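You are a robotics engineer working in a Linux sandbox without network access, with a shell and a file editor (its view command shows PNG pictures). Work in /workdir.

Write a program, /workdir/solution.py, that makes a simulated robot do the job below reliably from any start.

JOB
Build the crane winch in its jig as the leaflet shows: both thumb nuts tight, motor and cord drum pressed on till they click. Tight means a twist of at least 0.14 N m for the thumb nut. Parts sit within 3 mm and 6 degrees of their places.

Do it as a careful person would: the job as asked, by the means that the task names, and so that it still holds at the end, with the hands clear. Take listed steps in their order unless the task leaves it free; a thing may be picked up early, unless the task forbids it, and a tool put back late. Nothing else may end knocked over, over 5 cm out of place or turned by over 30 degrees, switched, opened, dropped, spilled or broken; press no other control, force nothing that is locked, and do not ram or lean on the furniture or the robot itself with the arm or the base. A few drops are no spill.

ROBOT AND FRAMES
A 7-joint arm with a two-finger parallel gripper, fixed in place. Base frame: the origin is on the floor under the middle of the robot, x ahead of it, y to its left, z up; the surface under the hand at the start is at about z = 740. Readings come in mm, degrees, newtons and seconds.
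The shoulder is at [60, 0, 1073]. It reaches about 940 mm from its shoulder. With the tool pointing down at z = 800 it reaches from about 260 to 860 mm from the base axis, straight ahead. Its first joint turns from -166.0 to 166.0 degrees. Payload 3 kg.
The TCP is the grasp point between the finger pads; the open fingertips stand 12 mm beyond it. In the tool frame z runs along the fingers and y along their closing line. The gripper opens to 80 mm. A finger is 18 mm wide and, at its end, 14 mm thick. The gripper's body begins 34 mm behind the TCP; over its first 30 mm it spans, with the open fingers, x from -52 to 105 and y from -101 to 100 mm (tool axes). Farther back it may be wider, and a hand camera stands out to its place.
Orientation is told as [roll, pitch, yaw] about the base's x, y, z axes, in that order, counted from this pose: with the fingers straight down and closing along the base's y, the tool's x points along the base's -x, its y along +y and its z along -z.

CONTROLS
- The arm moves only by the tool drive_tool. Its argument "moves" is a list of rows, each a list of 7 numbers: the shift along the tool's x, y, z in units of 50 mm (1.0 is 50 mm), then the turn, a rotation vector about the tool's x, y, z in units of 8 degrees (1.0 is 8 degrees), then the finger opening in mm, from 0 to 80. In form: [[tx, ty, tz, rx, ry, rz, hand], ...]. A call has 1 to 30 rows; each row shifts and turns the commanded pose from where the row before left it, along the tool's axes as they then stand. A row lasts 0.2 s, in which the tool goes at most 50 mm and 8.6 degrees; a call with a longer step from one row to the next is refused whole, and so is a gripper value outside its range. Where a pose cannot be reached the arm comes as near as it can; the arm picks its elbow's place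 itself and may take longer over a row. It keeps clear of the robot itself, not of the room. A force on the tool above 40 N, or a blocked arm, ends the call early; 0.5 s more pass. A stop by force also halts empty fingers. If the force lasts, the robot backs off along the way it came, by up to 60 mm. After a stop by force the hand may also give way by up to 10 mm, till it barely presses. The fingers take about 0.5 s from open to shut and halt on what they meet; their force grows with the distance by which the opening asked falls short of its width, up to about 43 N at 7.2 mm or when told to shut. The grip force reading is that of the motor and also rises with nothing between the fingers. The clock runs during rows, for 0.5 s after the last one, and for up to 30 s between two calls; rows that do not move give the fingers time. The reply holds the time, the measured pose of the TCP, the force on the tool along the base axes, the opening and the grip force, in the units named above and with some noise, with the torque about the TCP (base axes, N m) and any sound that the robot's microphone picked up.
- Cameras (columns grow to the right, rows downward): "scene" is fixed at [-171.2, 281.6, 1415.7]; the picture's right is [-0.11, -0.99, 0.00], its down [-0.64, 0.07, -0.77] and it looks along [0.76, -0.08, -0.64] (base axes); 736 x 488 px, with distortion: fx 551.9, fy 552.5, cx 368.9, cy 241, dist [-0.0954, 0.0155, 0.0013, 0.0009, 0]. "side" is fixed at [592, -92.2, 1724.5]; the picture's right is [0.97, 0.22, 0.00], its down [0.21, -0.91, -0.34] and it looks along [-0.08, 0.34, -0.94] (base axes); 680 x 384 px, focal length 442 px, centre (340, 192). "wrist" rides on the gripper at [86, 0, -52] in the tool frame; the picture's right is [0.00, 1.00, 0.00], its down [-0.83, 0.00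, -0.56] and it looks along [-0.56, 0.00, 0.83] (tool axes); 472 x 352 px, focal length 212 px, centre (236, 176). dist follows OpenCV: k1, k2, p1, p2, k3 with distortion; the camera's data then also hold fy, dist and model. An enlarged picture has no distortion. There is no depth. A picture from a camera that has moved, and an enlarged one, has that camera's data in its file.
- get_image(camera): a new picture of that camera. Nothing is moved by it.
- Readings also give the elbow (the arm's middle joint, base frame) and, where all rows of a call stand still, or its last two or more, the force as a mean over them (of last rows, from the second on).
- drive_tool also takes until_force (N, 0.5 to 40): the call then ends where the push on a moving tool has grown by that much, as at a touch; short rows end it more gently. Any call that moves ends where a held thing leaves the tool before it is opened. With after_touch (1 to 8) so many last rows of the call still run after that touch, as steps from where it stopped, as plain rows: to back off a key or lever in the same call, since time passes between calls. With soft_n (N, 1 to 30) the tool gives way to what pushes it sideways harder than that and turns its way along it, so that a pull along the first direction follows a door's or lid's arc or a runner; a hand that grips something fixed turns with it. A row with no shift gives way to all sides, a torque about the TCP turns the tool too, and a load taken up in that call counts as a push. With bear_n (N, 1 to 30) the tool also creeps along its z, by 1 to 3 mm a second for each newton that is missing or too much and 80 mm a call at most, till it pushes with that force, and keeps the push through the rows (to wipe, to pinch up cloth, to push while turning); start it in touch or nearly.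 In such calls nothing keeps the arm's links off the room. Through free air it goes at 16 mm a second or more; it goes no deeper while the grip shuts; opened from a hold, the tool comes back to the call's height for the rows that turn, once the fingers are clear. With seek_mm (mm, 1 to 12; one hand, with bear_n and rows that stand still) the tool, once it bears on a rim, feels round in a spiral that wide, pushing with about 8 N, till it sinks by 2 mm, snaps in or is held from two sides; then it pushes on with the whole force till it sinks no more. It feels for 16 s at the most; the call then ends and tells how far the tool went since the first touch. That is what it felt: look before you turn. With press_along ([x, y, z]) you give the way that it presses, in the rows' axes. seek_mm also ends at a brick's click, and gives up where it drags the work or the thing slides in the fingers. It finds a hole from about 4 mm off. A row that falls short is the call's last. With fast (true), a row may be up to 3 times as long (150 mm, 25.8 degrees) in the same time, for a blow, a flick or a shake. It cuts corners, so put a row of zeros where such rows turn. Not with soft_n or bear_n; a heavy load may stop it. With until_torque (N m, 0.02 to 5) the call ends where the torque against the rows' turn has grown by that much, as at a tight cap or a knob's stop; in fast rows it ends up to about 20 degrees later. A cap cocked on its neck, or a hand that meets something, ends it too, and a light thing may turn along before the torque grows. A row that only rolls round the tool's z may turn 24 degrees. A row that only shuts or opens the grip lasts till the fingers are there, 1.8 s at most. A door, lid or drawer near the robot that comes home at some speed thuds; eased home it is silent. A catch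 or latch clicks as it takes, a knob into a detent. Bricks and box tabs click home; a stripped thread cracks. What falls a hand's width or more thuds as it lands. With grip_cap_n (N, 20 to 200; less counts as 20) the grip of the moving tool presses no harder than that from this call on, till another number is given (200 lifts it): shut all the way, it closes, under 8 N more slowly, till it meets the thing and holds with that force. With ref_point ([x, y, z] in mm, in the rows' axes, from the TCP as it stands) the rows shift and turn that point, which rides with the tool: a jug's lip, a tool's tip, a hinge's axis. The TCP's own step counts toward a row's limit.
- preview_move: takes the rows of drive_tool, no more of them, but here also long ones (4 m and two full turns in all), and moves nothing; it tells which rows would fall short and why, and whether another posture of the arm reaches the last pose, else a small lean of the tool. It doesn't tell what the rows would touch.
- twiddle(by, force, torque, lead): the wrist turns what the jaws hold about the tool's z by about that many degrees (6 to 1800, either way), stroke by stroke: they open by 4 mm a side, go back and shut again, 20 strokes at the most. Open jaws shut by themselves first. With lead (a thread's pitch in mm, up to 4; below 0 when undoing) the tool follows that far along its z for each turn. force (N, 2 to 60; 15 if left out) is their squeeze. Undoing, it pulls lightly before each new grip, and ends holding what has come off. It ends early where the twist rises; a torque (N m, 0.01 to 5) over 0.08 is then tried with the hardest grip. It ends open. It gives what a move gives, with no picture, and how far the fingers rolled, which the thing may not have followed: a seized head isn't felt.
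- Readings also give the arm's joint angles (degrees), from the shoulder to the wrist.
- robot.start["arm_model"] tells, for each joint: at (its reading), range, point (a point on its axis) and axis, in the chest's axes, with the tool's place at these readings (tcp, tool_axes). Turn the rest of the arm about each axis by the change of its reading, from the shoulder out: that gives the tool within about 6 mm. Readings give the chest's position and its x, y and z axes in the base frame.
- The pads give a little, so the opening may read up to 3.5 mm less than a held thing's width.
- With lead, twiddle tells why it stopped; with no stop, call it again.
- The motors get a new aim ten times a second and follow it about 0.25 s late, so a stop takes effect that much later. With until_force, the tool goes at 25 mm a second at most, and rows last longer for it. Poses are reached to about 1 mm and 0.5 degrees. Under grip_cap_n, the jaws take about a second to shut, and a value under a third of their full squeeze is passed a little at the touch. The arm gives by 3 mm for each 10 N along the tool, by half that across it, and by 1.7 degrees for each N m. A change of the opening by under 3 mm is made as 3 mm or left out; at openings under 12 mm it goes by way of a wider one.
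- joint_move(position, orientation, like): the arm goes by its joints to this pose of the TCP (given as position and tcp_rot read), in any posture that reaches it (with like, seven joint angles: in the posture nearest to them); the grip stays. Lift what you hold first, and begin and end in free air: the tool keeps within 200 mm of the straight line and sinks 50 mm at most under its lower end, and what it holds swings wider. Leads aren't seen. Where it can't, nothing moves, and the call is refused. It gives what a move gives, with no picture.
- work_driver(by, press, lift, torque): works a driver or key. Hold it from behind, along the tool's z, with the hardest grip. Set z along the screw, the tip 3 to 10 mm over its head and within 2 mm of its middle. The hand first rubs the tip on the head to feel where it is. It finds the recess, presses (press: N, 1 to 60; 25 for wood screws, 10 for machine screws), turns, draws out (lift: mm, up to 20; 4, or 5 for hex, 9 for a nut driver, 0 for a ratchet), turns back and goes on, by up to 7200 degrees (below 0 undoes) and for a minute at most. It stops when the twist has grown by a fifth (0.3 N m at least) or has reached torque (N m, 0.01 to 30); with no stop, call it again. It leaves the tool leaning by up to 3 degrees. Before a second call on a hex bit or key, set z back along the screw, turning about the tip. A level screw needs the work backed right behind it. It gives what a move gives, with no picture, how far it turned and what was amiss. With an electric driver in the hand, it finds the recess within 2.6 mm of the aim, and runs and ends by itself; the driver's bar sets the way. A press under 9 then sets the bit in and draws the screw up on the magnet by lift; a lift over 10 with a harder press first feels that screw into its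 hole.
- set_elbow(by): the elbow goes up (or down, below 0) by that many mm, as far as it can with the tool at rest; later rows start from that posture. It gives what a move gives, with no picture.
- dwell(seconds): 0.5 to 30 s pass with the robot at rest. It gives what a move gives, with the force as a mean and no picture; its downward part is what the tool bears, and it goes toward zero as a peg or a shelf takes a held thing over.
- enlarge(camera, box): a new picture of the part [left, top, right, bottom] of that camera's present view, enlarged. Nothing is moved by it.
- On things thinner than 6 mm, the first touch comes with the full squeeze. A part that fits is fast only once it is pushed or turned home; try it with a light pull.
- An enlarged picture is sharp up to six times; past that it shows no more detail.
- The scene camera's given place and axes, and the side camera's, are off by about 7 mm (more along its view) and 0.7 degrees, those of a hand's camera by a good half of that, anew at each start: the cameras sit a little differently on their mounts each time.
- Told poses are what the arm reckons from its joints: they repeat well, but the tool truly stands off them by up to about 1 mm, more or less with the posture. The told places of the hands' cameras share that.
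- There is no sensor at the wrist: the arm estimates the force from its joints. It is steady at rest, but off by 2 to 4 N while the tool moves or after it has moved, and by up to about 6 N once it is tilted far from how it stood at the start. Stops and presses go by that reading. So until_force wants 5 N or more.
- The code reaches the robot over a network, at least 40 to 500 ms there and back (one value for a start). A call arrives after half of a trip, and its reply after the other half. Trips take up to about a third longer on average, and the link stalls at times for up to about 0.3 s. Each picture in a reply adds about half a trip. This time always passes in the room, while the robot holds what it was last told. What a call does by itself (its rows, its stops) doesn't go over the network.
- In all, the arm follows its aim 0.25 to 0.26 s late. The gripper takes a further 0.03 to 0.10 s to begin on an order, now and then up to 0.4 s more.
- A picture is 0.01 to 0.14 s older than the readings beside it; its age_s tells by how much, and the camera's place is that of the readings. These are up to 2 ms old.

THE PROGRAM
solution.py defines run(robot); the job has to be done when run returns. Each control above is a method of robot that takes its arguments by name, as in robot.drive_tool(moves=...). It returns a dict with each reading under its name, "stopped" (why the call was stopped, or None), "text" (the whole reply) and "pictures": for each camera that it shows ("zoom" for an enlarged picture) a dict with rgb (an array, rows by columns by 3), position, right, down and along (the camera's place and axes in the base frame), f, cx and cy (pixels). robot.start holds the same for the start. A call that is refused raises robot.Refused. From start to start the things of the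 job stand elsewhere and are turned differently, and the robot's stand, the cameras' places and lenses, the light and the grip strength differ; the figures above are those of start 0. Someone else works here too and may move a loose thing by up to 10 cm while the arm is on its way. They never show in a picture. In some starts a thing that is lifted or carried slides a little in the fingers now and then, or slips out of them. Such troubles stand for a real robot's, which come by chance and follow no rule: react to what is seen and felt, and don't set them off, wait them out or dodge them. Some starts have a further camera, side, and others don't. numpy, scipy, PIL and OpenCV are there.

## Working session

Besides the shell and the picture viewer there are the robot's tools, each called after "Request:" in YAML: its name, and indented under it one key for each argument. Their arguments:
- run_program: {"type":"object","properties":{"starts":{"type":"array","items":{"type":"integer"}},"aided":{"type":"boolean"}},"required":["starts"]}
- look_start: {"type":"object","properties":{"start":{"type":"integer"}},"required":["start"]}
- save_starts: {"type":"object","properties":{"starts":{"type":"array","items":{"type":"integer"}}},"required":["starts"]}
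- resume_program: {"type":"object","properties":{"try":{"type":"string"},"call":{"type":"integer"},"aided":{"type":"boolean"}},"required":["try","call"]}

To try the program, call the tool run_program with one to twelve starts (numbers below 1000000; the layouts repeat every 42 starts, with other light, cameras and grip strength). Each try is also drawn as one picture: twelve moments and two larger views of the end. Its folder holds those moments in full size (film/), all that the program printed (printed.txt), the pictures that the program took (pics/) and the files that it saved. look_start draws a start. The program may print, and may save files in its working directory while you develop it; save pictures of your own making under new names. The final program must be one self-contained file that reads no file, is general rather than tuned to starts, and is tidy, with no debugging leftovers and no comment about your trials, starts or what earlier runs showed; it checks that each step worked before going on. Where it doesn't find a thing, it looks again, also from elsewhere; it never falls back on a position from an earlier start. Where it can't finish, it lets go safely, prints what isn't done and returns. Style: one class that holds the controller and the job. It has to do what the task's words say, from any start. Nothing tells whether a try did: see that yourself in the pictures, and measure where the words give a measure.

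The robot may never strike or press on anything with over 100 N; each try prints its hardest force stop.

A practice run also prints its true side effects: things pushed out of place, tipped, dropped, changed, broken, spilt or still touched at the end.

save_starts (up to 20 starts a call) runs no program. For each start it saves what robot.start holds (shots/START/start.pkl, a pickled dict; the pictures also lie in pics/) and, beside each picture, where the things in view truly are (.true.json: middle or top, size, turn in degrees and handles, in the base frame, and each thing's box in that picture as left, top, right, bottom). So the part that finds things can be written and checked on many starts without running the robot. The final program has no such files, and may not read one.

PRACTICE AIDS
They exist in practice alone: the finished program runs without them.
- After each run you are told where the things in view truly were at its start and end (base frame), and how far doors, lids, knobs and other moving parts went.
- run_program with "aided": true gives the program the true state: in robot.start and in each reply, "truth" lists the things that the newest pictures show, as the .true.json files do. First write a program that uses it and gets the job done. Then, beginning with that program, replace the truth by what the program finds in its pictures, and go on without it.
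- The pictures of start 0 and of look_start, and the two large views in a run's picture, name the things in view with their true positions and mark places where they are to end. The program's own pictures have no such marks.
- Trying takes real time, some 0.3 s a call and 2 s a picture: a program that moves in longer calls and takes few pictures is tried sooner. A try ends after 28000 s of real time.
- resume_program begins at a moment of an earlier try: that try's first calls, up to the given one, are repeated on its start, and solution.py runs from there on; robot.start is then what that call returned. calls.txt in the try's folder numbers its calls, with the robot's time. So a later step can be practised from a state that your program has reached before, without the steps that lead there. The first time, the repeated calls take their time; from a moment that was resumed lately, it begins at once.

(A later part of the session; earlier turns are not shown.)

```bash
cd /workdir; cat src/e_survey.py
```

```text
    # ------------------------------------------------------------------ finding things

    def overview(self, x, y=-215, yaw=90):
        """A wide picture from high over the near side of the mat."""
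        view = self.floor @ frame(x, y, 270, yaw) @ lean(8)
        while self.strain(view) > 1 and y < -100:
            y += 20
            view = self.floor @ frame(x, y, 270, yaw) @ lean(8)
        self.travel(view)
        return self.picture()

    def find_jig(self):
        """Finds the mat in the scene picture, then the jig on it; the jig gives the floor's frame."""
        scene = self.develop(self.robot.start["pictures"]["scene"])._replace(width=None)
        rows, columns = np.nonzero(self.mat_in(self.chart(scene, self.labels(scene), self.floor, 10, 300)))
        middle = frame(10 * columns.mean() - 1500, 10 * rows.mean() - 1500) if len(rows) else frame(600)
        for aside in (0, 25, -25, 50, -50, 80, -80):
            heading = self.azimuth(middle) + aside
            self.floor = frame(*SHOULDER[:2], TABLE, heading) @ frame(570, yaw=-90)
            picture = self.overview(0, -190)
            for _, pose in self.spots("jig", picture):
                if abs(wrap(yaw_of(pose) - yaw_of(self.floor))) > 90:
                    pose = pose @ frame(yaw=180)
                motion, support = self.fit([(SHAPES["jig"], pose)], [picture], (6, 6, 0, 0, 0, 3), pose)
                if support > 0.5:
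                    self.floor = self.pose["jig"] = motion @ pose
                    return
        raise RuntimeError("the jig was not found")

    def find_leaflet(self, pictures):
        """Finds the line at which the leaflet stands on the mat, and notes its leaning face."""
        charts = [self.chart(picture, self.labels(picture), self.floor) for picture in pictures]
        mat = np.any([self.mat_in(chart) for chart in charts], axis=0)
        paper = np.any([chart == list(COLOURS).index("grey") for chart in charts], axis=0) & ~mat
        rows, columns = np.nonzero(mat[:-3] & paper[3:])
        x, y = 2.0 * columns - 500, 2.0 * rows - 497
        lines = product(np.linspace(-0.4, 0.4, 81), range(70, 290, 2))
        slope, start = max(lines, key=lambda line: (np.abs(y - line[0] * x - line[1]) < 3).sum())
        x = np.arange(-400, 400, 10)
        behind = np.clip((slope * x + start + 520) / 2, 0, 499).astype(int)
        x = x[~cv2.erode(np.uint8(mat), np.ones((5, 9)))[behind, (x + 500) // 2].astype(bool)]
        face = [(a, slope * a + start + z * LEAFLET_SLOPE, z) for a in x for z in range(0, 280, 10)]
        self.leaflet = apply(self.floor, np.reshape(face, (-1, 3)))

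    def take_stock(self, pictures):
        """Notes the rough places of the loose things that the pictures show, and returns their names."""
        seen = []
        for name in LOOKS:
            if name in ("jig", self.held, *self.built):
                continue
            blanked = [n for n in self.pose if n in ("jig", "tray", *self.on_tray, *self.built) and name != "tray"]
            spots = sorted((s for p in pictures for s in self.spots(name, p, blanked)), key=lambda s: -s[0])
            if name == NUTS[1] and NUTS[0] in seen:
                spots = [s for s in spots if norm(s[1][:2, 3] - self.pose[NUTS[0]][:2, 3]) > 18]
            if spots and spots[0][0] > 1.4:
                self.note(name, spots[0][1])
                seen.append(name)
        return seen

    def note(self, name, pose):
        if name == "tray" and abs(wrap(yaw_of(pose) - yaw_of(self.floor))) > 90:
            pose = pose @ frame(yaw=180)
        self.pose[name] = pose
        if name == "tray":
            self.pose.update({part: pose @ TRAY_SLOTS[part] for part in self.on_tray})

    def calibrate(self):
        """Feels the jig's height, then works out from views of it how the camera sits on its mount."""
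        self.opening = 20
        self.travel(self.floor @ frame(0, 0, 45, 90))
        self.drive(self.floor @ frame(0, 0, 28, 90), step=6)
        if not self.touch(self.floor @ frame(0, 0, 12, 90), step=1):
            raise RuntimeError("the jig was not felt where it was seen")
        level = self.hand[2, 3] - 22
        self.opening = 80
        self.drive(raised(self.aim, 40), rest=0)
        sights = []
        for yaw, pitch in ((0, 15), (45, 0), (90, 10), (135, 0), (180, 15)):
            self.travel(self.floor @ frame(yaw=yaw) @ frame(10 + 2 * pitch, 0, 115) @ lean(pitch))
            picture = self.picture(self.points_of("jig"))
            motion, support = self.fit([(SHAPES["jig"], self.floor)], [picture], (6, 6, 5, 0.6, 0.6, 1), self.floor)
            if support > 0.5:
                sights.append((picture.camera, motion @ self.floor))
        if len(sights) < 3:
            raise RuntimeError("the jig could not be measured")
        marks = np.array(list(product((-80, 80), (-80, 80), (10,))))

        def misses(v):
            jig = frame(v[6], v[7], level, v[8])
            gaps = [apply(camera @ twist(v) @ inv(camera) @ seen, marks) - apply(jig, marks) for camera, seen in sights]
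            return np.r_[np.ravel(gaps), v[:3] / 10, v[3:6]]

        v = least_squares(misses, np.r_[np.zeros(6), self.floor[:2, 3], yaw_of(self.floor)], loss="soft_l1").x
        self.mount_error = twist(v)
        self.floor = self.pose["jig"] = frame(v[6], v[7], level, v[8])

    def survey(self):
        self.find_jig()
        pictures = [self.overview(x) for x in (-170, 190)]
        self.find_leaflet(pictures)
        self.calibrate()
        self.find_leaflet(pictures)
        self.take_stock(pictures)

    def search(self, name):
        """Looks for a thing by its colour, first about its noted place. Tells whether it was seen."""
        wanted = "tray" if name in self.on_tray else name
        views = [(-170, -215), (190, -215), (0, -215), (-280, -120), (280, -120), (0, -330)]
        if wanted in self.pose:
            views.insert(0, apply(inv(self.floor), self.pose[wanted][:3, 3])[:2] - (0, 110))
        self.opening = 80
        return any(wanted in self.take_stock([self.overview(x, min(y, -100))]) for x, y in views)

    # ------------------------------------------------------------------ finding a part in any attitude

    def look_at(self, points, pitch, shunned=()):
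        """A picture of the points, with about that pitch and with a yaw well away from the shunned ones."""
        self.unwind()
        options = []
        for yaw, leaning in product(range(0, 360, 20), (0, 15, 30, 40)):
            hand = frame(*points.mean(0), yaw) @ lean(leaning) @ frame(*-apply(MOUNT, (0, 0, 250)))
            alike = sum(max(100 - abs(wrap(yaw - other)), 0) / 10 for other in shunned)
            options.append((abs(leaning - pitch) / 8 + alike, hand, 80))
        cost, *choice = self.cheapest(options, 25)
        if cost < 100:
            self.opening = 80
            self.travel(choice[0])
        return self.picture(points)

    @staticmethod
    def shrunk(picture, point, grain):
        """The picture with so many pixels to the mm at that point; teeth and ribs melt into plain rims."""
        k = min(grain * norm(picture.camera[:3, 3] - point) / picture.f, 1)
        image = cv2.resize(cv2.GaussianBlur(picture.image, (0, 0), 0.7 / k), None, fx=k, fy=k)
        return picture._replace(f=picture.f * k, centre=(picture.centre + 0.5) * k - 0.5, image=image)

    def clues(self, name, picture):
        """Maps of what speaks for a lost part: the edges that no known thing explains, and its colour."""
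        maps = np.array(self.edge_maps(picture.image))
        uv, normal, _, _ = self.edges(picture, self.scenery(self.pose, shapes=TOOTHLESS), [], np.eye(4))
        for at, along, way in zip(uv, normal[:, ::-1] * (3, -3), octant(normal)):
            for k in (way - 1, way, way + 1):
                cv2.line(maps[k % 8], np.int32(np.rint(at + along)), np.int32(np.rint(at - along)), 0.15, 2)
        colour = np.float32(self.labels(picture) == list(COLOURS).index(PAINT.get(name, "grey")))
        return [cv2.GaussianBlur(m, (0, 0), 1.2) - 0.25 for m in maps] + [0.3 * (colour - cv2.blur(colour, (70, 70)))]

    def streaks(self, picture):
        """The map of what speaks for a lost shaft: the thin pale streaks that no known thing explains."""
        rise = cv2.morphologyEx(picture.image[..., 2], cv2.MORPH_TOPHAT, np.ones((8, 8)))
        known = self.scenery(self.pose, ["case"], TOOTHLESS)
        for at in self.edges(picture, known, self.scenery(["case"]), np.eye(4))[0]:
            cv2.circle(rise, np.int32(np.rint(at)), 3, 9, -1)
        for x in STUDS:
            ends = self.project(picture, apply(self.pose["case"], [(x, 0, 33), (x, 0, 46)]))
            cv2.line(rise, *np.int32(np.rint(ends)), 9, 11)
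        return [0.87 * rise ** 2 / (rise ** 2 + 300)]

    def probes(self, name, picture, pose, others):
        """Where a part at this pose bears on the maps: the map, the pixel from the part's middle, and the weight."""
        middle = self.project(picture, apply(pose, [MIDDLES[name]]))
        if name not in SHAFTS:
            uv, normal, _, _ = self.edges(picture, [(TOOTHLESS[name], pose)], others, pose)
            uv, count = uv - middle, len(uv)
            return np.r_[octant(normal), [8] * count], np.r_[uv, 0.7 * uv], np.ones(2 * count) / (count + 15)
        half, eye = MIDDLES[name][2], picture.camera[:3, 3]
        along = np.r_[np.arange(1 - half, half), np.outer((-1, 1), np.arange(2, 14) + half).ravel()]
        points = apply(raised(pose, 1), np.outer(along + half, (0, 0, 1)))
        for shape, at in others:
            seen = ~hidden(shape, apply(inv(at), eye), apply(inv(at), points), -0.3)
            along, points = along[seen], points[seen]
        inside = np.abs(along) < half
        return 0 * along, self.project(picture, points) - middle, np.where(inside, 1, -half / 16) / (inside.sum() + 8)

    def match(self, name, views, poses, shifts, others=()):
        """Moves each pose by the shift that suits the clues best. Returns (score, pose), the best first."""
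        twins = [apply(self.pose[other], MIDDLES[name]) for other in self.pose if SHAPES[other] == SHAPES[name]]
        occupants, occupied, found = KDTree(np.vstack([self.leaflet, *twins])[:, :2]), {}, []
        for pose in poses:
            places = apply(pose, MIDDLES[name]) + shifts
            key = tuple(places[0].round(1))
            if key not in occupied:
                occupied[key] = occupants.query(places[:, :2])[0] < 7
            sunk = shifts[:, 2] + self.altitude(name, pose) < -3
            scores = 0.0075 * pose[2, 2] * (name not in REVERSIBLE) - 1.0 * (sunk | occupied[key])
            for picture, maps in views:
                layer, uv, weight = self.probes(name, picture, pose, others)
                at = np.rint(np.clip(self.project(picture, places), 0, picture.image.shape[1::-1]) + 200).astype(int)
                pixels, back = np.unique(at @ (1, maps.shape[2]), return_inverse=True)
                probes = (np.c_[layer, np.rint(uv[:, ::-1])] @ maps.strides // maps.itemsize).astype(int)
                scores += (maps.take(pixels[:, None] + probes, mode="clip") @ weight)[back] / len(views)
            found.append((scores.max(), frame(*shifts[scores.argmax()]) @ pose))
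        return sorted(found, key=lambda f: -f[0])

    def recognise(self, name, pictures, point, reach, height):
        """Tries a part in all attitudes in a block about the point; where it has a height, refines the best."""
        grain, centred = 0.75 if name in PLATES else 1.5, frame(*-MIDDLES[name])
        views = [(p, np.pad(self.streaks(p) if name in SHAFTS else self.clues(name, p), ((0,), (200,), (200,))))
                 for p in (self.shrunk(picture, point, grain) for picture in pictures)]
        poses = [frame(*point) @ attitude @ centred for attitude in attitudes(name)]
        if not height:
            poses = [raised(pose, max(-self.altitude(name, pose), 0)) for pose in poses]
        found = self.match(name, views, poses, grid(reach, height, 2 / grain))
        others = self.scenery(self.near(point), shapes=TOOTHLESS)
        for count, tries, angle in ((20, 0, 0), (8, 12, 4), (4, 12, 2)) if height else ():
            turns = [np.zeros(3), *self.random.normal(0, angle * grain, (tries, 3))]
            poses = [pose @ inv(centred) @ twist([0, 0, 0, *turn]) @ centred
                     for _, pose in found[:count] for turn in turns]
            found = self.match(name, views, poses, grid(4 - angle / 2, 6 - angle, 1 / grain), others)
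        return found

    def standing(self, name, pictures, point):
        """A standing shaft mirrors what is round it and makes no streak, so it is sought by its edges."""
        seat, slot = self.seat(name), self.pose["tray"] @ TRAY_SLOTS[name]
        stands = [(seat, 1, pictures), (raised(seat, 8.6), 2, pictures), (slot, 1, pictures)]
        if not self.solid([np.r_[point[:2], self.floor[2, 3] + 3]]):
            stands.append((frame(*point[:2], self.floor[2, 3]), 4, [p._replace(image=2 * p.image) for p in pictures]))
        for pose, slack, views in stands:
            if norm(pose[:2, 3] - point[:2]) < 30:
                motion, support = self.fit([(SHAPES[name], pose)], views, (slack, slack, 0.7, 1.5, 1.5, 0), pose,
                                           self.scenery(self.near(point)))
                if support > 0.48:
                    yield support, motion @ pose

    def bedded(self, middle):
        """The middle of a lying shaft, set on the surface that is just under it."""
        for point in middle - np.outer(np.arange(-1, 4, 0.2), (0, 0, 1)):
            if point[2] < self.floor[2, 3] or self.solid([point]):
                return point + (0, 0, 2.1)
        return middle

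    def dot_seen(self, picture, motor):
        """Above zero where the motor's red dot is seen in its place, below zero where it is missing there."""
        dot = apply(motor, [MOTOR_DOT])
        ray = picture.camera[:3, 3] - dot[0]
        dot_colour, bare_colour = (np.log(cv2.getRectSubPix(picture.image, (5, 5), tuple(uv)).mean((0, 1)) + 4)
                                   for uv in self.project(picture, np.r_[dot, dot - 8 * motor[:3, 2]]))
        return max(-motor[:3, 1] @ ray / norm(ray) - 0.15, 0) * ((dot_colour - bare_colour) @ (1, -1, 0) - 0.25)

    def refine(self, name, pictures, pose):
        """Fits a part's edges. Returns the share that was found, less a toll for floating or sinking, and the pose."""
        centred = pose @ frame(*MIDDLES[name])
        spread, others = np.repeat((0.7, 90 / SIZES[name]), 3), self.scenery(self.near(centred[:3, 3]))
        pictures = [self.shrunk(picture, centred[:3, 3], 2.2) for picture in pictures]
        motion, support = self.fit([(TOOTHLESS[name], pose)], pictures, spread, centred, others)
        points = apply(motion @ pose, CLOUDS[name])
        gaps = [self.altitude(name, motion @ pose), *(distance(s, apply(inv(at), points)) for s, at in others)]
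        return support - 0.05 * np.clip(abs(min(gaps)) - 1, 0, 3), motion @ pose

    def inspect(self, name, point, again=2):
        """Views a spot from three sides, anew if the part lies aside. Returns how clearly it is seen, and its pose."""
        size, points = SIZES[name], self.obstacles()
        around = points[norm(points[:, :2] - point[:2], axis=1) < 35, 2]
        height = min(around.max(initial=self.floor[2, 3]) - self.floor[2, 3] + min(size, 40), 84) / 2
        point = np.r_[point[:2], self.floor[2, 3] + height]
        pictures, yaws = [], []
        for _ in range(3):
            pictures.append(self.look_at(point + grid(1, 1, 1) * (size / 2 + 10, size / 2 + 10, height), 0, yaws))
            yaws.append(yaw_of(self.hand))
        score, pose = self.recognise(name, pictures, point, 16, height)[0]
        if name in SHAFTS:
            score, pose = max([(score, pose), *self.standing(name, pictures, point)], key=lambda found: found[0])
        else:
            support, pose = max((self.refine(name, pictures, start) for start in (pose, pose @ LIKENESSES[name])),
                                key=lambda found: found[0])
            score += support / 2
        middle = apply(pose, MIDDLES[name])
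        if again and score > (0.4 if name in SHAFTS else 0.3) and norm((middle - point)[:2]) > 12:
            return self.inspect(name, middle, again - 1)
        if name == "motor":
            pose = max(pose, pose @ frame(yaw=180), key=lambda motor: sum(self.dot_seen(p, motor) for p in pictures))
        tilt, heading = tilt_of(pose), frame(yaw=np.degrees(np.arctan2(pose[1, 2], pose[0, 2])))
        spin = yaw_of(inv(heading @ lean(tilt)) @ pose) * (name in KEYED)
        # A lying motor rolls square between the pads.
        if name == "motor" and tilt > 70 and abs(wrap(4 * spin)) / 4 < 16:
            spin = 90 * round(spin / 90)
        if name in REVERSIBLE and tilt > 90:
            tilt, heading = 180 - tilt, heading @ frame(yaw=180)
        if abs(wrap(4 * tilt)) / 4 < max((280 if name in SHAFTS else 150) / size, 1.5):
            tilt = 90 * round(tilt / 90)
        if name in SHAFTS and tilt == 90:
            middle = self.bedded(middle)
        return score, frame(*middle) @ heading @ lean(tilt) @ frame(yaw=spin) @ frame(*-MIDDLES[name])

    def comb(self, name):
        """Combs the mat for a part that may lie in any attitude, beginning where it was last."""
        self.astray.add(name)
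        self.on_tray = [part for part in self.on_tray if part != name]
        last = apply(self.pose.pop(name, self.floor), MIDDLES[name])
        cells = [apply(self.floor, (x, y, 15)) for x in range(-325, 326, 130) for y in (-200, -70, 60, 170)]
        cells = [np.r_[last[:2], cells[0][2]], *sorted(cells, key=lambda cell: norm(cell - last))]
        reach = 60 + 0.4 * SIZES[name]
        least = 0.05 if name in PLATES else 0.45 if name in SHAFTS else 0.17
        best, inspected = self.inspect(name, last), [last]
        for count, (pitch, cell) in enumerate(product((30, 15), cells)):
            if best[0] > max(0.54 - 0.02 * count, 0.44) or (best[0] > 0.44 and norm(best[1][:2, 3] - last[:2]) < 5):
                break
            picture = self.look_at(cell + grid(reach, 0, reach), pitch, [yaw_of(self.hand)] * (pitch < 30))
            guesses, allowed = self.recognise(name, [picture], cell, 68, 0), len(inspected) + 2
            for score, pose in guesses[:40]:
                point = apply(pose, MIDDLES[name])
                fresh = all(norm((point - other)[:2]) > 12 for other in inspected)
                likely = score > least and norm((point - SHOULDER)[:2]) > 200
                if fresh and likely and best[0] < 0.54 and len(inspected) < allowed:
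                    best = max(best, self.inspect(name, point), key=lambda found: found[0])
                    inspected.append(point)
        if best[0] < (0.44 if name in SHAFTS + PLATES else 0.36):
            raise LookupError(f"the {name} was not found")
        self.pose[name] = best[1]
        if name != "case" and self.entered(name, best[1]):
            self.pose[name] = raised(self.seat(name), best[1][2, 3] - self.seat(name)[2, 3])
```

```bash
cd /workdir; cat src/f_handle.py src/g_seat.py
```

```text
    # ------------------------------------------------------------------ choosing a grip

    def seat(self, name):
        return self.pose["jig" if name == "case" else "case"] @ SEATS[name][0]

    def cheapest(self, options, comfort, name=None):
        """Of the options (cost, hand, opening, ...) the one that costs least with strain and crowding added."""
        wrist = self.wrist(self.hand)
        options = [(cost + self.strain(hand) + self.strain(raised(hand, 40)) / 2 + abs(self.wrist(hand) - wrist) / 300,
                    hand, *more) for cost, hand, *more in options]
        best, points = (np.inf,), self.obstacles(name)
        for cost, hand, opening, *more in sorted(options, key=lambda option: option[0]):
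            if cost >= best[0]:
                break
            gap = self.clearance(hand, opening, points)
            cost += (max(comfort - gap, 0) / 4) ** 2 + 100 * max(min(comfort / 3, 1.5) - gap, 0)
            if cost < best[0] and not self.blocked(hand, opening, name):
                best = (cost, hand, opening, *more)
        return best

    def choose_seating(self, name, in_hand, width):
        """The cost and the part's pose for the best way to seat a part that is held so."""
        seat, options = self.seat(name), []
        if tilt_of(in_hand) < (70 if name in SLENDER else 42) and not (name == "motor" and width > 17):
            for yaw in (0,) if name in KEYED else ANY_YAW:
                pose = seat if name in KEYED else seat @ frame(yaw=yaw + yaw_of(in_hand))
                options.append((0.5 * np.cos(np.radians(yaw)) ** 2, pose @ inv(in_hand), width + 6, pose))
        best = self.cheapest(options, 5, name)
        return best[0], best[-1]

    @staticmethod
    def righting(name, in_hand, flat=False):
        """The pitched hand that sets a held part on a table at the origin, as upright or flat as there is room for."""
        load, slant = apply(in_hand, CLOUDS[name]), np.degrees(np.arctan2(-in_hand[0, 2], in_hand[2, 2]))
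        for pitch in np.linspace(np.clip(slant - flat * np.copysign(90, slant), -45, 66), 0, 30):
            lowest = apply(lean(pitch), np.r_[load, [(-9, 0, -12), (9, 0, -12)]])[:, 2].min()
            if apply(lean(pitch), CORNERS)[:, 2].min() > lowest + 3:
                break
        return frame(*-apply(lean(pitch), load).mean(0)[:2], -lowest) @ lean(pitch)

    def upright_grips(self, name):
        """Grips for a part that stands upright, as (cost, the part's pose, the hand's pose, width)."""
        for grip in GRIPS[name]:
            for yaw, pitch in product(grip.yaws, (0, 10, -10, 20, 30, 40)):
                hold = frame(grip.x, 0, grip.z + 9 * abs(np.sin(np.radians(pitch))), yaw) @ lean(pitch) @ frame(z=12)
                cost = grip.cost + 1.5 * bool(pitch) + (pitch / 20) ** 2
                yield cost, self.pose[name], self.pose[name] @ hold, grip.width

    @staticmethod
    def reaching(depth, pitch):
        """The pitched hand whose pads take the origin and reach so far below it."""
        slope = np.sin(np.radians(pitch))
        return frame(z=9 * abs(slope) * (1 - abs(slope)) - depth) @ lean(pitch) @ frame(-9 * slope, 0, 12)

    def tumbled_grips(self, name):
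        """The same as upright_grips, for a part in any attitude."""
        ends = [self.pose[name]] + [self.pose[name] @ frame(*2 * MIDDLES[name]) @ lean(180)] * (name in REVERSIBLE)
        for pose, grip in product(ends, TUMBLED_GRIPS[name]):
            for point in (pose @ frame(grip.x, 0, grip.z, yaw) for yaw in grip.yaws):
                slant, roll = np.degrees(np.arctan2(point[2, 0], point[2, 2])), abs(point[2, 1])
                pitches = {*PITCH_RANGE, -12, 0, 15, 30, np.clip(-slant, *PITCH_RANGE)} if roll < 0.35 else ()
                for pitch, depth in product(pitches, (12, 8, 5.5, 3, 1.7)):
                    hand = point @ lean(slant) @ self.reaching(depth, pitch)
                    if not (self.blocked(hand, grip.width + 5, name, 5) or self.blocked(hand, grip.width + 10, None)):
                        cost = 16 + grip.cost - depth / 2 + 20 * roll + (pitch / 30) ** 2 + ((pitch + slant) / 40) ** 2
                        yield cost, pose, hand, grip.width

    def repeats(self, hand):
        """The cost of a grasp for being like those that have been tried in vain."""
        offs = [inv(other) @ hand for other in self.tried]
        return 6 * sum(norm(off[:3, 3]) < 10 and abs(off[1, 1]) > 0.92 and off[2, 2] > 0.94 for off in offs)

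    def choose_grip(self, name):
        """The hand's pose, its opening and the width held, for the best grip on a resting part."""
        kinds = [(self.upright_grips, 0, (16, 9))] * int(tilt_of(self.pose[name]) < 1)
        for grips, lift, plays in kinds + [(self.tumbled_grips, 2.5, (12, 5))]:
            options, seatings = [], {}
            for cost, pose, hand, width in grips(name):
                in_hand = inv(hand) @ pose
                if distance(PALM, apply(in_hand, CLOUDS[name])) < 3:
                    continue
                key = (width, *np.round(in_hand[:3, 0 if name in KEYED else 2:], 1).ravel())
                if key not in seatings:
                    left = tilt_of(self.righting(name, in_hand) @ in_hand)
                    via_table = 60 + left / 2 + 20 * (left > 3 and name in SHAFTS) if lift else np.inf
                    seatings[key] = min(self.choose_seating(name, in_hand, width)[0], via_table)
                cost += seatings[key] + self.repeats(hand)
                options += [(cost + extra, raised(hand, lift), width + play, width, hand, pose)
                            for extra, play in enumerate(plays)]
            cost, *choice = self.cheapest(options, 10, name)
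            if cost < (250 if lift else 100):
                _, opening, width, hand, self.pose[name] = choice
                return hand, opening, width
        self.fish_out(name)
        raise RuntimeError(f"the {name} lies where it cannot be gripped well")

    def fish_out(self, name):
        """Takes hold of a part however it comes, so that it can be set down in the open."""
        middle, options = apply(self.pose[name], MIDDLES[name]), []
        for yaw, pitch, aside in product(ANY_YAW, (*PITCH_RANGE, 0, 25), np.linspace(-21, 21, 61)):
            for depth in (7, 3, 1.7):
                hand = frame(*middle, yaw_of(self.floor) + yaw) @ frame(aside) @ self.reaching(depth, pitch)
                cloud = apply(inv(hand), self.points_of(name))
                across = cloud[(np.abs(cloud[:, 0]) < 9) & (cloud[:, 2] > -12), 1]
                share = len(across) / len(cloud)
                if share < 0.25 or np.ptp(across) > 70 or distance(PALM, cloud) < 3:
                    break
                hand, opening = hand @ frame(y=(across.min() + across.max()) / 2), np.ptp(across) + 5
                if not self.blocked(hand, opening, name, opening):
                    cost = opening / 4 + abs(aside) / 2 - 2 * depth - 30 * share + (pitch / 12) ** 2
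                    options.append((cost + self.repeats(hand), raised(hand, 2.5), opening))
                    break
        cost, *choice = self.cheapest(options, 1.8, name)
        if cost < 70:
            hand, self.opening = choice
            self.travel(raised(hand, 40))
            self.drive(raised(hand, 15), step=8)
            self.settle(hand[:3, 3], np.zeros(3), 0.4)
            if self.reach_down(name, raised(self.aim, -17.5)):
                self.pinch(name)
            # A shaft that does not turn flat between the pads is wedged, and would take the case along.
            if self.opening == 0 and self.width > 1.5 and not (name in SHAFTS and 7 < self.width < 30):
                self.take(name, inv(self.hand) @ self.pose[name])
                self.drive(raised(self.aim, 12), step=4)
                if "case" in self.built and "case" in self.near(middle) and not self.seated("case", 1):
                    self.touch(raised(self.aim, -12))
                    self.withdraw()

    # ------------------------------------------------------------------ picking up and putting down

    def locate(self, name, slack):
        """Measures an upright thing that rests within some mm of its noted place."""
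        if name in self.on_tray and slack > 2:
            group, pose = ["tray", *self.on_tray], self.pose["tray"]
            picture = self.picture(self.points_of("tray"))
            motion, support = self.fit(self.scenery(group), [picture], (slack, slack, 0.7, 0, 0, slack / 2), pose)
            if support < 0.3:
                raise RuntimeError("the tray is not where it was")
            self.note("tray", motion @ pose)
        if name in self.on_tray or name in self.astray:
            slack = 1
        pose, fits = self.pose[name], []
        picture = self.picture(self.points_of(name))
        others = self.scenery(["tray", *self.on_tray] if name in self.on_tray else self.built, but=[name])
        for turn in (0, 180) if name in PLATES and slack > 2 else (0,):
            start = pose @ frame(yaw=turn)
            spread = (slack, slack, 0.4 if name in SHAFTS else 1, 0, 0, 2 * slack if name in KEYED else 5)
            motion, support = self.fit([(SHAPES[name], start)], [picture], spread, start, others)
            fits.append((support, motion @ start))
        support, pose = max(fits, key=lambda f: f[0])
        if support > 0.3:
            self.pose[name] = pose
        elif name not in self.astray:
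            raise RuntimeError(f"the {name} is not where it was")

    def approach(self, name):
        """Brings the open hand over a part and measures it there. Returns the hand's pose and the width to hold."""
        for count in range(4):
            grasp, self.opening, width = self.choose_grip(name)
            above = raised(grasp, self.points_of(name)[:, 2].max() + 40 - grasp[2, 3])
            if count and (np.abs(untwist(inv(above) @ self.hand)) < 12).all():
                break
            self.travel(above)
            if tilt_of(self.pose[name]) > 1:
                break
            self.locate(name, 5)
        return grasp, width

    def pick(self, name):
        """Closes the fingers on a part where it rests."""
        grasp, width = self.approach(name)
        hold = inv(self.pose[name]) @ grasp
        self.drive(raised(grasp, 20), step=15, rest=0)
        if not self.reach_down(name, grasp):
            raise RuntimeError(f"the fingers met something beside the {name}")
        if tilt_of(self.pose[name]) < 1:
            self.locate(name, 1)
            self.settle((self.pose[name] @ hold)[:3, 3], np.zeros(3), 0.9)
        self.pinch(name)
        if not max(width - 4, 1.5) < self.width < width + 4:
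            raise RuntimeError(f"the fingers missed the {name}")
        centring = frame(y=-(inv(self.hand) @ self.pose[name] @ hold)[1, 3])
        self.take(name, centring @ inv(self.hand) @ self.pose[name])
        if name in SHAFTS and 1 < tilt_of(self.pose[name]) % 90 < 89:
            raise RuntimeError(f"the {name} lies askew in the fingers")

    def reach_down(self, name, grasp):
        """Lowers the open fingers, feeling their way where a shaft lies in a gap. Tells whether they got down."""
        self.tried.append(grasp)
        self.touch(grasp, force=10, step=4)
        if self.hand[2, 3] > grasp[2, 3] + 2.5 and name in SHAFTS and tilt_of(self.pose[name]) > 1:
            self.feel_about()
        return self.hand[2, 3] < grasp[2, 3] + 2.5

    def pinch(self, name):
        """Shuts the fingers; for a lying shaft their tips first feel for what it lies on."""
        deeper = raised(self.aim, -2.2)
        if name in SHAFTS and tilt_of(self.pose[name]) > 1 and self.blocked(deeper, self.opening, name):
            self.touch(deeper, step=0.6)
        self.set_fingers(0)

    def take(self, name, in_hand):
        self.held, self.grip_width, self.clicked = name, self.width, False
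        self.taken = self.in_hand = in_hand
        self.on_tray = [part for part in self.on_tray if part != name]
        self.astray.add(name)

    def holds(self):
        return self.width > self.grip_width - 2.2

    def check_hold(self, picture):
        """Measures how the part lies in the fingers."""
        best, taken = 0.0, self.taken
        for poor, handicap, sunk, spread in SHAFT_HOLDS if self.held in SHAFTS else HOLDS:
            if best < poor:
                pose = picture.hand @ taken @ frame(z=-sunk)
                pivot = picture.hand @ taken @ frame(*inv(taken)[:3, 3], -yaw_of(taken))
                motion, support = self.fit([(SHAPES[self.held], pose)], [picture], spread, pivot)
                if support > max(best + handicap, 0.35):
                    best, self.in_hand = support - handicap, inv(picture.hand) @ motion @ pose
                    self.taken = self.in_hand if handicap else taken

    def withdraw(self):
        """Lets go, and takes the hand up and away."""
        if self.held:
            self.pose[self.held], self.held = self.hand @ self.in_hand, None
        if self.opening == 0:
            self.set_fingers(self.width + 9)
        self.drive(raised(self.aim, 45), step=15)

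    def put_down(self):
        """Stands the held part on a free spot of the mat. If a shaft cannot be stood, lays it for a better grip."""
        points, options = self.obstacles(), []
        room = SIZES[self.held] / 2 + 50
        spots = [apply(self.floor, (x, y, 0)) for x in range(-280, 281, 35) for y in range(-150, 71, 30)]
        spots.sort(key=lambda spot: max(room - norm((points - spot)[:, :2], axis=1).min(), 0)
                   + abs(norm((spot - SHOULDER)[:2]) - 520) / 15 + norm(spot - self.hand[:3, 3]) / 30)
        flat = self.held in SHAFTS and tilt_of(self.righting(self.held, self.in_hand) @ self.in_hand) > 3
        setting = raised(self.righting(self.held, self.in_hand, flat), 3)
        for (rank, spot), yaw in product(enumerate(spots[:4]), ANY_YAW):
            hand = frame(*spot, yaw) @ setting
            load = hand @ self.in_hand
            cost = rank / 3 + max(30 - distance(SHAPES[self.held], apply(inv(load), points)), 0)
            if flat:
                heading = np.degrees(np.arctan2(load[1, 2], load[0, 2]))
                regrips = [[(0, frame(*spot, heading + error + end) @ frame(-10, 0, 20) @ lean(PITCH_RANGE[0]), 16)
                            for end in (0, 180)] for error in (-15, 15)]
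                cost += sum(min(self.cheapest(ends, 20)[0], 30) for ends in regrips)
            options.append((cost, hand, self.width + 9))
        cost, *choice = self.cheapest(options, 15)
        self.drive(raised(self.aim, 25), step=8, rest=0)
        if cost < np.inf and self.travel(raised(choice[0], 25)):
            for force in (6, 9, 12):
                if self.hand[2, 3] > choice[0][2, 3] + 2:
                    self.touch(raised(choice[0], -15), force=force, step=2)

    # ------------------------------------------------------------------ setting in place

    def sight(self, name):
        """Measures both the held part and what takes it."""
        base = [part for part in ("case", "bridge") if part in self.built] or ["jig"]
        mouth = raised(self.seat(name), SEATS[name][1] - 8)[:3, 3]
        wide = self.picture(self.points_of(base[0]))
        near = self.picture(np.vstack([apply(self.hand @ self.in_hand, CLOUDS[name]), mouth]))
        self.check_hold(near)
        held = (SHAPES[name], near.hand @ self.in_hand)
        others = [held, *self.scenery(self.built, but=base)]
        # The bridge in the hand hides nearly all of the case.
        spread = np.array([0.8, 0.8, 0.6, 0.1, 0.1, 0.5]) / (3 if name == "bridge" else 1)
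        motion, support = self.fit(self.scenery(base), [near, wide], spread, self.pose[base[0]], others)
        if support > 0.3:
            for part in self.built or base:
                self.pose[part] = motion @ self.pose[part]
        return near

    def axle_lean(self, name, picture):
        """How far the top of the shaft that takes this part stands aside of its foot."""
        axle = AXLES[name]
        foot, top = self.seat(axle), (0, 0, SHAPES[axle][-1].z1)
        others = [(SHAPES[name], picture.hand @ self.in_hand), *self.scenery(self.built, but=[axle])]
        motion, support = self.fit([(SHAPES[axle], foot)], [picture], (0.15, 0.15, 0, 1, 1, 0), foot, others)
        return (apply(motion @ foot, top) - apply(foot, top))[:2] * (support > 0.5)

    def gap(self, name):
        """How far the held part is above its seat."""
        return (inv(self.seat(name)) @ self.hand @ self.in_hand)[2, 3]

    def feel_about(self):
        """Presses on what has stopped the hand and feels round for the way down."""
        down = [float(v) for v in -self.hand[2, :3] * TOOL_AXES[:3]]
        self.run_rows([self.row(np.zeros(6))] * 3, self.aim, bear_n=9, seek_mm=2.5, press_along=down)
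        self.aim = self.hand

    def entered(self, name, pose):
        """Tells whether a part at this pose is in its hole or on its pin."""
        off = inv(self.seat(name)) @ pose
        return (norm(apply(off, MIDDLES[name])[:2] - MIDDLES[name][:2]) < 2.5 and -4 < off[2, 3] < SEATS[name][1] - 1.3
                and tilt_of(off) < (2 if name in PLATES else 10) and (name not in KEYED or abs(yaw_of(off)) < 6))

    def lower(self, name, aside):
        """Lowers the held part by touch, first where it stands, then toward its seat. Tells whether it went in."""
        _, entry, rest = SEATS[name]
        if self.gap(name) > entry - 4:
            self.touch(raised(self.aim, entry - 5 - self.gap(name)), step=1.2)
        if self.gap(name) > entry - 2.5 and name not in NUTS:
            return False
        home = frame(*-aside, -self.gap(name) - 4) @ self.aim
        for force in (6, 9, 12):
            self.touch(raised(home, self.aim[2, 3] - home[2, 3] - 2), home, force=force, step=2.5)
            if self.gap(name) > rest and name not in SHAFTS:
                self.check_hold(self.picture(apply(self.hand @ self.in_hand, CLOUDS[name])))
            if self.gap(name) < rest:
                break
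        if self.gap(name) > rest and name == "bridge":
            self.feel_about()
        # A nut that has begun to take its thread would lift the whole case with it.
        inside = self.gap(name) < (entry - 1.3 if name in NUTS else rest)
        return self.press_home(name) if name in PRESSED and (inside or self.clicked) else inside

    def press_home(self, name):
        """Presses the held part down. Tells whether it has clicked."""
        for force in (15, 22, 30):
            if not self.clicked:
                self.touch(raised(self.aim, -self.gap(name) - 14), force=force, step=1.5)
        return self.clicked

    def insert(self, name):
        """Takes the held part to its seat; where it catches on a rim, lifts it and tries a little aside."""
        if self.entered(name, self.pose[name]) and self.lower(name, np.zeros(2)):
            return
        self.drive(raised(self.aim, 35), step=7)
        cost, pose = self.choose_seating(name, raised(self.in_hand, -1.5), self.grip_width)
        if cost > 100:
            raise RuntimeError(f"the {name} has to be gripped anew")
        entry, turn = SEATS[name][1], inv(self.seat(name)) @ pose

        def over(height, aside=(0, 0)):
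            return frame(*aside, height) @ self.seat(name) @ turn @ inv(self.in_hand)

        if not self.travel(over(entry + (38 if name in AXLES else 12))):
            raise RuntimeError(f"the {name} was held up on its way")
        picture = self.sight(name)
        lean_aside = self.axle_lean(name, picture) if name in AXLES and name != "bridge" else np.zeros(2)
        for peck in PECKS:
            aside = lean_aside + apply(frame(yaw=yaw_of(self.aim)), (*peck, 0))[:2]
            if self.gap(name) < entry + 2:
                self.drive(raised(self.aim, entry + 6 - self.gap(name)), step=4, rest=0)
            self.drive(over(entry + 2.5, aside), step=6)
            self.sight(name)
            if norm(untwist(inv(over(0)) @ self.aim)[3:]) > 1 or not entry + 1 < self.gap(name) < entry + 5:
                self.drive(over(entry + 7, aside), over(entry + 2.5, aside), step=3)
            self.settle((frame(*aside) @ self.seat(name))[:3, 3], self.in_hand[:3, 3], 0.25)
            if self.lower(name, aside):
                return
        raise RuntimeError(f"the {name} does not go in")

    def seated(self, name, views=3):
        """Tells whether a part sits in its place. Views are added till they show enough of its edges."""
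        start, seat, points = self.pose[name].copy(), self.seat(name), self.points_of(name)
        start[2, 3] = seat[2, 3]
        spread, pictures = (0.7, 0.7, 1.5, 0.7, 0.7, 0.7 if name in KEYED else 5), []
        # From one side, a shaft that has fallen over can pass for a standing one.
        for share in (0.58, 0.48, 0.4) if name in SHAFTS else (0.4,) * views:
            yaws = [yaw_of(picture.hand) for picture in pictures]
            pictures.append(self.look_at(points, 0, yaws) if pictures else self.picture(points))
            motion, support = self.fit([(SHAPES[name], start)], pictures, spread, start,
                                       self.scenery(self.built, [name]))
            pose = motion @ start
            if support > share and norm(pose[:3, 3] - seat[:3, 3]) < 3 and tilt_of(pose) < 5:
                self.pose[name] = seat if name == "bridge" else pose
                return True
        return False

    # ------------------------------------------------------------------ the thumb nuts

    def roll(self, angle, step=23):
        """Rows that turn the hand clockwise, seen from above, and then rest."""
        count = int(np.ceil(abs(angle) / step))
        return [self.row(np.array([0, 0, 0, 0, 0, -angle / count]))] * count + [self.row(np.zeros(6))]

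    def run_down(self, axis, strokes):
        """Spins a nut down its stud with a light grip on its top, so that the fingers pass over the socket."""
        start = axis @ frame(z=23.5, yaw=self.wrist(axis) + STROKE / 2)
        self.opening = 28
        self.travel(raised(start, 15))
        self.drive(start, step=5)
        self.settle(start[:3, 3], np.zeros(3), 0.6)
        for _ in range(strokes):
            start, rows = self.aim, []
            for self.opening, angle in ((16, STROKE), (28, -STROKE)):
                rows += [self.row(np.zeros(6))] + self.roll(angle)
            if not self.run_rows(rows, start) or self.width < 24:
                return

    def nip_up(self, axis):
        """Turns a nut on with the hardest grip, in short strokes beside the socket. Tells whether it is tight."""
        start = min((axis @ frame(z=19, yaw=yaw + 15) for yaw in (0, 180)), key=lambda hand: abs(self.wrist(hand)))
        self.drive(raised(start, 4.5), start, step=5)
        stops = 0
        for torque in TWISTS:
            self.drive(start)
            self.set_fingers(0)
            if self.width < 16:
                raise RuntimeError("a thumb nut is not on its stud")
            stops += not self.run_rows(self.roll(30, 5), self.aim @ frame(yaw=-30), until_torque=torque)
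            self.set_fingers(28)
            if stops == 2:
                return True
        return False

    def tighten(self, name):
        """Screws down a nut that sits on its stud, till it is tight."""
        axis = self.seat(name)
        axis[:2, 3] = self.pose[name][:2, 3]
        strokes = round((self.pose[name][2, 3] - axis[2, 3]) / PITCH * 360 / STROKE)
        for strokes in (strokes, 3, 3, 6, 6):
            self.run_down(axis, strokes)
            if self.nip_up(axis):
                self.pose[name] = axis
                return self.withdraw()
        raise RuntimeError(f"the {name} does not get tight")
```

```bash
cd /workdir; cat dev/qs.py; cat dev/hooks.py; cat dev/whole.py; cat dev/sum.sh; ls runs | tail -30
```

```text
import sys,glob,re,collections,numpy as np
D=collections.defaultdict(list)
for pat in sys.argv[1:]:
  for f in glob.glob(f'/workdir/runs/{pat}*/log.txt'):
    ctx=[]
    for l in open(f):
        if l.startswith('>>'): ctx.append(l.split()[1])
        elif l.startswith('<<'): ctx.pop()
        m=re.match(r'\s+fit\d+ (.*) q=([\d.]+)',l)
        if m:
            n=m[1]; n='tray' if n.startswith('tray') else 'shaft' if n in('left shaft','middle shaft') else n
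            D[(ctx[-1] if ctx else '',n)].append(float(m[2]))
for k in sorted(D): v=np.array(D[k]); print(f'{k[0]:7s}{k[1]:12s} n={len(v):3d} low',np.sort(v)[:4],'med',round(float(np.median(v)),2))


# ======================= DEV HOOKS =======================
import pickle, glob, time
np.set_printoptions(suppress=True, linewidth=200)
LOGF = open('log.txt', 'w')
NCALL = [0]
NFIT = [0]
def log(*a):
    print(*a, file=LOGF, flush=True)
def R(x, n=1): return np.round(np.asarray(x, float), n).tolist()
class Spy:
    def __init__(s, robot): s._r = robot; s.start = robot.start; s.Refused = robot.Refused; s.w = None
    def __getattr__(s, k):
        f = getattr(s._r, k)
        def g(**kw):
            NCALL[0] += 1
            r = f(**kw)
            if 'position' in r:
                o = {a: b for a, b in kw.items() if a != 'moves'}
                p = apply(inv(s.w.floor), r['position'])
                extra = {a: b for a, b in r.items() if a not in ('stopped','text','t','position','tcp_rot','force','torque','width','gripper_force','joint angles','elbow','chest position','chest axes','pictures','truth','mean force',"joints allow a turn about the tool's z of")}
                log(f"#{NCALL[0]} t{r['t']:.0f} {k[:5]} n{len(kw.get('moves', []))}", o or '', 'p', R(p, 2), R(np.array(r['tcp_rot']) - [0, 0, yaw_of(s.w.floor)]), 'F', r['force'], 'T', r['torque'][2], 'w', r['width'], 'g', r['gripper_force'], 'j3/7', r['joint angles'][2], r['joint angles'][6], (r['stopped'] or '')[:70], {a: str(b)[:60] for a, b in extra.items() if not a.startswith('stopped in')} or '')
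                if k != 'drive_tool' or kw.get('bear_n'): log('    TEXT', ' | '.join(l for l in r['text'].split('\n') if not l.startswith(('t:','position','tcp_rot','force','width','gripper','joint','elbow','chest'))))
            if r.get('heard'): log('    HEARD', r['heard'])
            if 'truth' in r and 'pictures' in r and r['pictures']:
                w = s.w; now = {}
                for t in r['truth']:
                    c = np.array(t['centre'], float)
                    if w.held and TRUE[w.held] == t['name'] and norm(c - w.hand[:3, 3]) < 45:
                        mid = (CLOUDS[w.held].min(0) + CLOUDS[w.held].max(0)) / 2
                        log('    TRUE in hand', R(apply(inv(w.hand), c)), 'tilt', t['tilt'], 'mine', R(apply(w.in_hand, mid)), 'tilt', R(tilt_of(w.hand @ w.in_hand)))
                        continue
                    old = SEEN.setdefault(t['name'], [])
                    key = np.r_[c, t['tilt'] / 3]
                    if all(norm(key - o) > 3 for o in old):
                        old.append(key)
                        if len(old) > (2 if t['name'] in ('thumb nut', 'short shaft') else 1): log('    TRUE moved', t['name'], R(apply(inv(w.floor), c)), 'yaw', R(wrap(t['yaw'] - yaw_of(w.floor))), 'tilt', t['tilt'])
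            return r
        return g
SEEN = {}
TRUE = {'case': 'winch case', 'bridge': 'bridge plate', 'left shaft': 'short shaft', 'middle shaft': 'short shaft', 'left nut': 'thumb nut', 'right nut': 'thumb nut', 'motor': 'winch motor', 'drum': 'cord drum', **{k: k for k in ('long shaft', 'red gear', 'green gear', 'white gear', 'spacer')}}
def overlay(w, pic, body, others=(), k=1.0):
    im = np.clip(pic.image, 0, 255).astype('u1')[..., ::-1].copy()
    uv, n, _, _ = w.edges(pic, body, others, np.eye(4))
    if len(uv):
        off, cl = w.nearest_edges(pic.image, uv, n, 1.5)
        for a, o, c in zip(uv, off, cl):
            cv2.circle(im, tuple(np.round(a * 16).astype(int)), 10, (255, 255, 0) if abs(o) < 1 and c > .4 else (255, 0, 255), -1, cv2.LINE_AA, 4)
    return im[::-1, ::-1].copy()
_fit = WinchBuilder.fit
def fit(self, body, pictures, spread, pivot, others=()):
    motion, support = _fit(self, body, pictures, spread, pivot, others)
    NFIT[0] += 1
    nm = '+'.join(next((k for k, v in [*SHAPES.items(), *TOOTHLESS.items()] if v is s), '?') for s, _ in body)[:40]
    P = inv(self.floor) @ motion @ body[0][1]
    log(f'   fit{NFIT[0]} {nm} q={support:.2f} d', R(untwist(inv(pivot) @ motion @ pivot), 2), 'at', R(P[:3, 3], 2), R(yaw_of(P)), 'tilt', R(tilt_of(P)))
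    cv2.imwrite(f'f{NFIT[0]:03d}.jpg', overlay(self, pictures[-1], [(s, motion @ p) for s, p in body], others))
    pickle.dump(dict(body=[([(type(x).__name__, *x) for x in s], p) for s, p in body], others=[([(type(x).__name__, *x) for x in s], p) for s, p in others],
        pictures=[tuple(p._replace(image=cv2.imencode('.png', np.clip(p.image + .5, 0, 255).astype('u1'))[1])) for p in pictures], spread=spread, pivot=pivot, mount=self.mount_error, motion=motion, floor=self.floor), open(f'f{NFIT[0]:03d}.pkl', 'wb'))
    return motion, support
WinchBuilder.fit = fit
def save(w, tag):
    pickle.dump({k: v for k, v in w.__dict__.items() if k not in ('robot', 'reply', 'survey', 'mount')}, open(f'state_{tag.replace(" ", "_")}.pkl', 'wb'))
    log(f'=== STATE {tag} after call {NCALL[0]}')
def make(robot, state=None):
    spy = Spy(robot); w = WinchBuilder(spy); spy.w = w
    if state:
        w.__dict__.update(pickle.load(open(glob.glob('/workdir/runs/' + state)[0], 'rb'))); w.read(robot.start); w.aim = w.hand
    return w

def traced(fn):
    f = getattr(WinchBuilder, fn)
    def g(self, *a, **k):
        log(f'>> {fn}', *[x for x in a if isinstance(x, str)])
        out = f(self, *a, **k)
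        log(f'<< {fn}', *[x for x in a if isinstance(x, str)], out if isinstance(out, (bool, np.bool_, float, list)) else '', f'gap {self.gap(a[0]):.1f}' if fn in ('insert', 'press_home') else '')
        if fn == 'comb': log('   FOUND', a[0], told(self, a[0], self.pose[a[0]]))
        if fn == 'mount': self.built.append(a[0]); save(self, a[0]); self.built.pop()
        if fn == 'survey': save(self, 'survey')
        return out
    setattr(WinchBuilder, fn, g)
for fn in ('survey', 'mount', 'pick', 'insert', 'press_home', 'seated', 'search', 'put_down', 'take_stock', 'tighten', 'comb'): traced(fn)
def packed(p): return tuple(p._replace(image=cv2.imencode('.png', np.clip(p.image + .5, 0, 255).astype('u1'))[1]))
def told(w, name, pose): return f"at {R(apply(inv(w.floor) @ pose, MIDDLES[name]))} tilt {tilt_of(pose):.1f} yaw {wrap(yaw_of(pose) - yaw_of(w.floor)):.0f}"
_recognise = WinchBuilder.recognise
def recognise(self, name, pictures, point, reach, height):
    t = time.process_time(); out = _recognise(self, name, pictures, point, reach, height)
    log(f'   REC r{NCALL[0]} {name} {"3d" if height else "scan"} {R(apply(inv(self.floor), point), 0)} score {out[0][0]:.2f}', told(self, name, out[0][1]), f'{time.process_time() - t:.1f}s')
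    pickle.dump(dict(name=name, pictures=[packed(p) for p in pictures], args=(point, reach, height), pose=dict(self.pose), floor=self.floor, mount=self.mount_error, leaflet=self.leaflet, built=list(self.built), on_tray=list(self.on_tray), out=out[:5]), open(f'r{NCALL[0]:03d}.pkl', 'wb'))
    cv2.imwrite(f'r{NCALL[0]:03d}.jpg', np.hstack([overlay(self, p, [(TOOTHLESS[name], out[0][1])]) for p in pictures]))
    return out
WinchBuilder.recognise = recognise
_choose = WinchBuilder.choose_grip
def choose_grip(self, name):
    t = time.process_time()
    if name in self.astray: save(self, f'grip{NCALL[0]}')
    out = _choose(self, name); h = out[0]
    if name in self.astray: log(f'   GRIP {name}', told(self, name, self.pose[name]), f'pitch {-np.degrees(np.arcsin(h[2, 0])):.0f} roll {np.degrees(np.arcsin(h[2, 1])):.0f} wrist {self.wrist(h):.0f} in-hand tilt {tilt_of(inv(h) @ self.pose[name]):.0f}', 'hold', R(apply(inv(self.pose[name]), h[:3, 3])), out[1:], f'{time.process_time() - t:.1f}s')
    return out
WinchBuilder.choose_grip = choose_grip
_print = print
def print(*a, **k):
    _print(*a, **k)
    if 'file' not in k: log('PRINT', *a)
_picture = WinchBuilder.picture
def picture(self, points=None):
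    p = _picture(self, points)
    if points is None:
        pickle.dump((tuple(p._replace(image=cv2.imencode('.png', np.clip(p.image + .5, 0, 255).astype('u1'))[1])), self.mount_error, self.floor, self.pose), open(f'o{NCALL[0]:03d}.pkl', 'wb'))
    return p
WinchBuilder.picture = picture
def quick_nuts():
    def tighten(self, name): return True
    WinchBuilder.tighten = tighten
    _s = WinchBuilder.seated
    WinchBuilder.seated = lambda self, name, *a: True if name in NUTS else _s(self, name, *a)
def finish(w):
    """the job from a saved state on"""
    w.survey = lambda: None
    _m = w.mount
    done = list(w.built)
    def mount(name):
        if name in done: w.built.remove(name); return True
        return _m(name)
    w.mount = mount
    w.build()
def lab_drops(robot, groups):
    """opens the fingers once in mid-carry for one part of each group"""
    rng = np.random.default_rng(int(robot.start['pictures']['scene']['rgb'].astype(int).sum()))
    DROP = [g[rng.integers(len(g))] for g in groups]
    log('LAB drops', DROP)
    _r = WinchBuilder.run_rows
    def run_rows(self, rows, goal, **o):
        if self.held in DROP and len(rows) > 9 and not o:
            DROP.remove(self.held); k = int(rng.integers(3, min(len(rows), 28) - 1))
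            self.read(self.robot.drive_tool(moves=rows[:k] + [r[:6] + [min(self.width + 8, 80)] for r in rows[k:k + 2]]))
            self.aim = self.hand
            self.read(self.robot.drive_tool(moves=[[0] * 7] * 3))
            raise RuntimeError(f'LAB dropped the {self.held} at row {k} of {len(rows)}')
        return _r(self, rows, goal, **o)
    WinchBuilder.run_rows = run_rows
_fish = WinchBuilder.fish_out
def fish_out(self, name):
    log('>> fish_out', name, told(self, name, self.pose[name])); _fish(self, name); log('<< fish_out', self.held)
WinchBuilder.fish_out = fish_out
def run(robot):
    make(robot).build()
#!/bin/bash
# one-paragraph summary per run folder
for d in /workdir/runs/$1*/; do echo "== $(basename $d): $(tail -1 $d/calls.txt | cut -c1-14) | $(cat $d/printed.txt | cut -c1-150 | tail -1)"
python - $d <<'PY'
import sys,re
out=[];pecks=0;cur='';last=''
for l in open(sys.argv[1]+'log.txt'):
    l=l.strip()
    if l.startswith('#'):
        last=l.split()[0]
        if "'until_force': 6.0" in l and 'n' in l: pecks+=1
        if 'seek_mm' in l: out.append(f'seek({cur}){last}')
        if 'stopped' in l and 'as much as was asked' not in l and 'until_force' not in l and 'until_torque' not in l: out.append(f'STOP{last}:'+l[l.index('stopped'):][:70])
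        if 'out of reach' in l: out.append(f'reach{last}')
        m=re.search(r' g ([\d.]+)',l)
        if cur=='case' and m and float(m[1])>10 and not any(o.startswith('grip') for o in out): out.append('grip'+m[1])
    if l.startswith('>> mount'): cur=l[9:]
    if l.startswith('>> insert'): pecks=0
    if l.startswith('<< insert') and pecks>2: out.append(f'{l[3:]} x{pecks}')
    if l.startswith(('>> search','>> put_down','>> comb')): out.append(l[3:]+last)
    if l.startswith(('NIP','FOUND')): out.append(l)
    if l.startswith('PRINT Try'): out.append(l[20:]+last)
    if l.startswith('HEARD') and not(cur in('motor','drum') and 'snap' in l): out.append(l+last)
print("   ","; ".join(out).replace("stopped in row","row").replace("the held thing left the tool; the commanded pose is","LEFT")[:int(sys.argv[2]) if len(sys.argv)>2 else 900])
PY
done
039_start89
039_start91
039_start93
039_start96
039_start99
040_start100
040_start127
040_start130
040_start131
040_start133
040_start134
040_start135
040_start136
040_start137
040_start138
040_start139
040_start140
041_start127
042_start168
042_start169
042_start170
042_start171
042_start172
042_start173
042_start174
042_start175
042_start183
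042_start185
042_start186
042_start187
```

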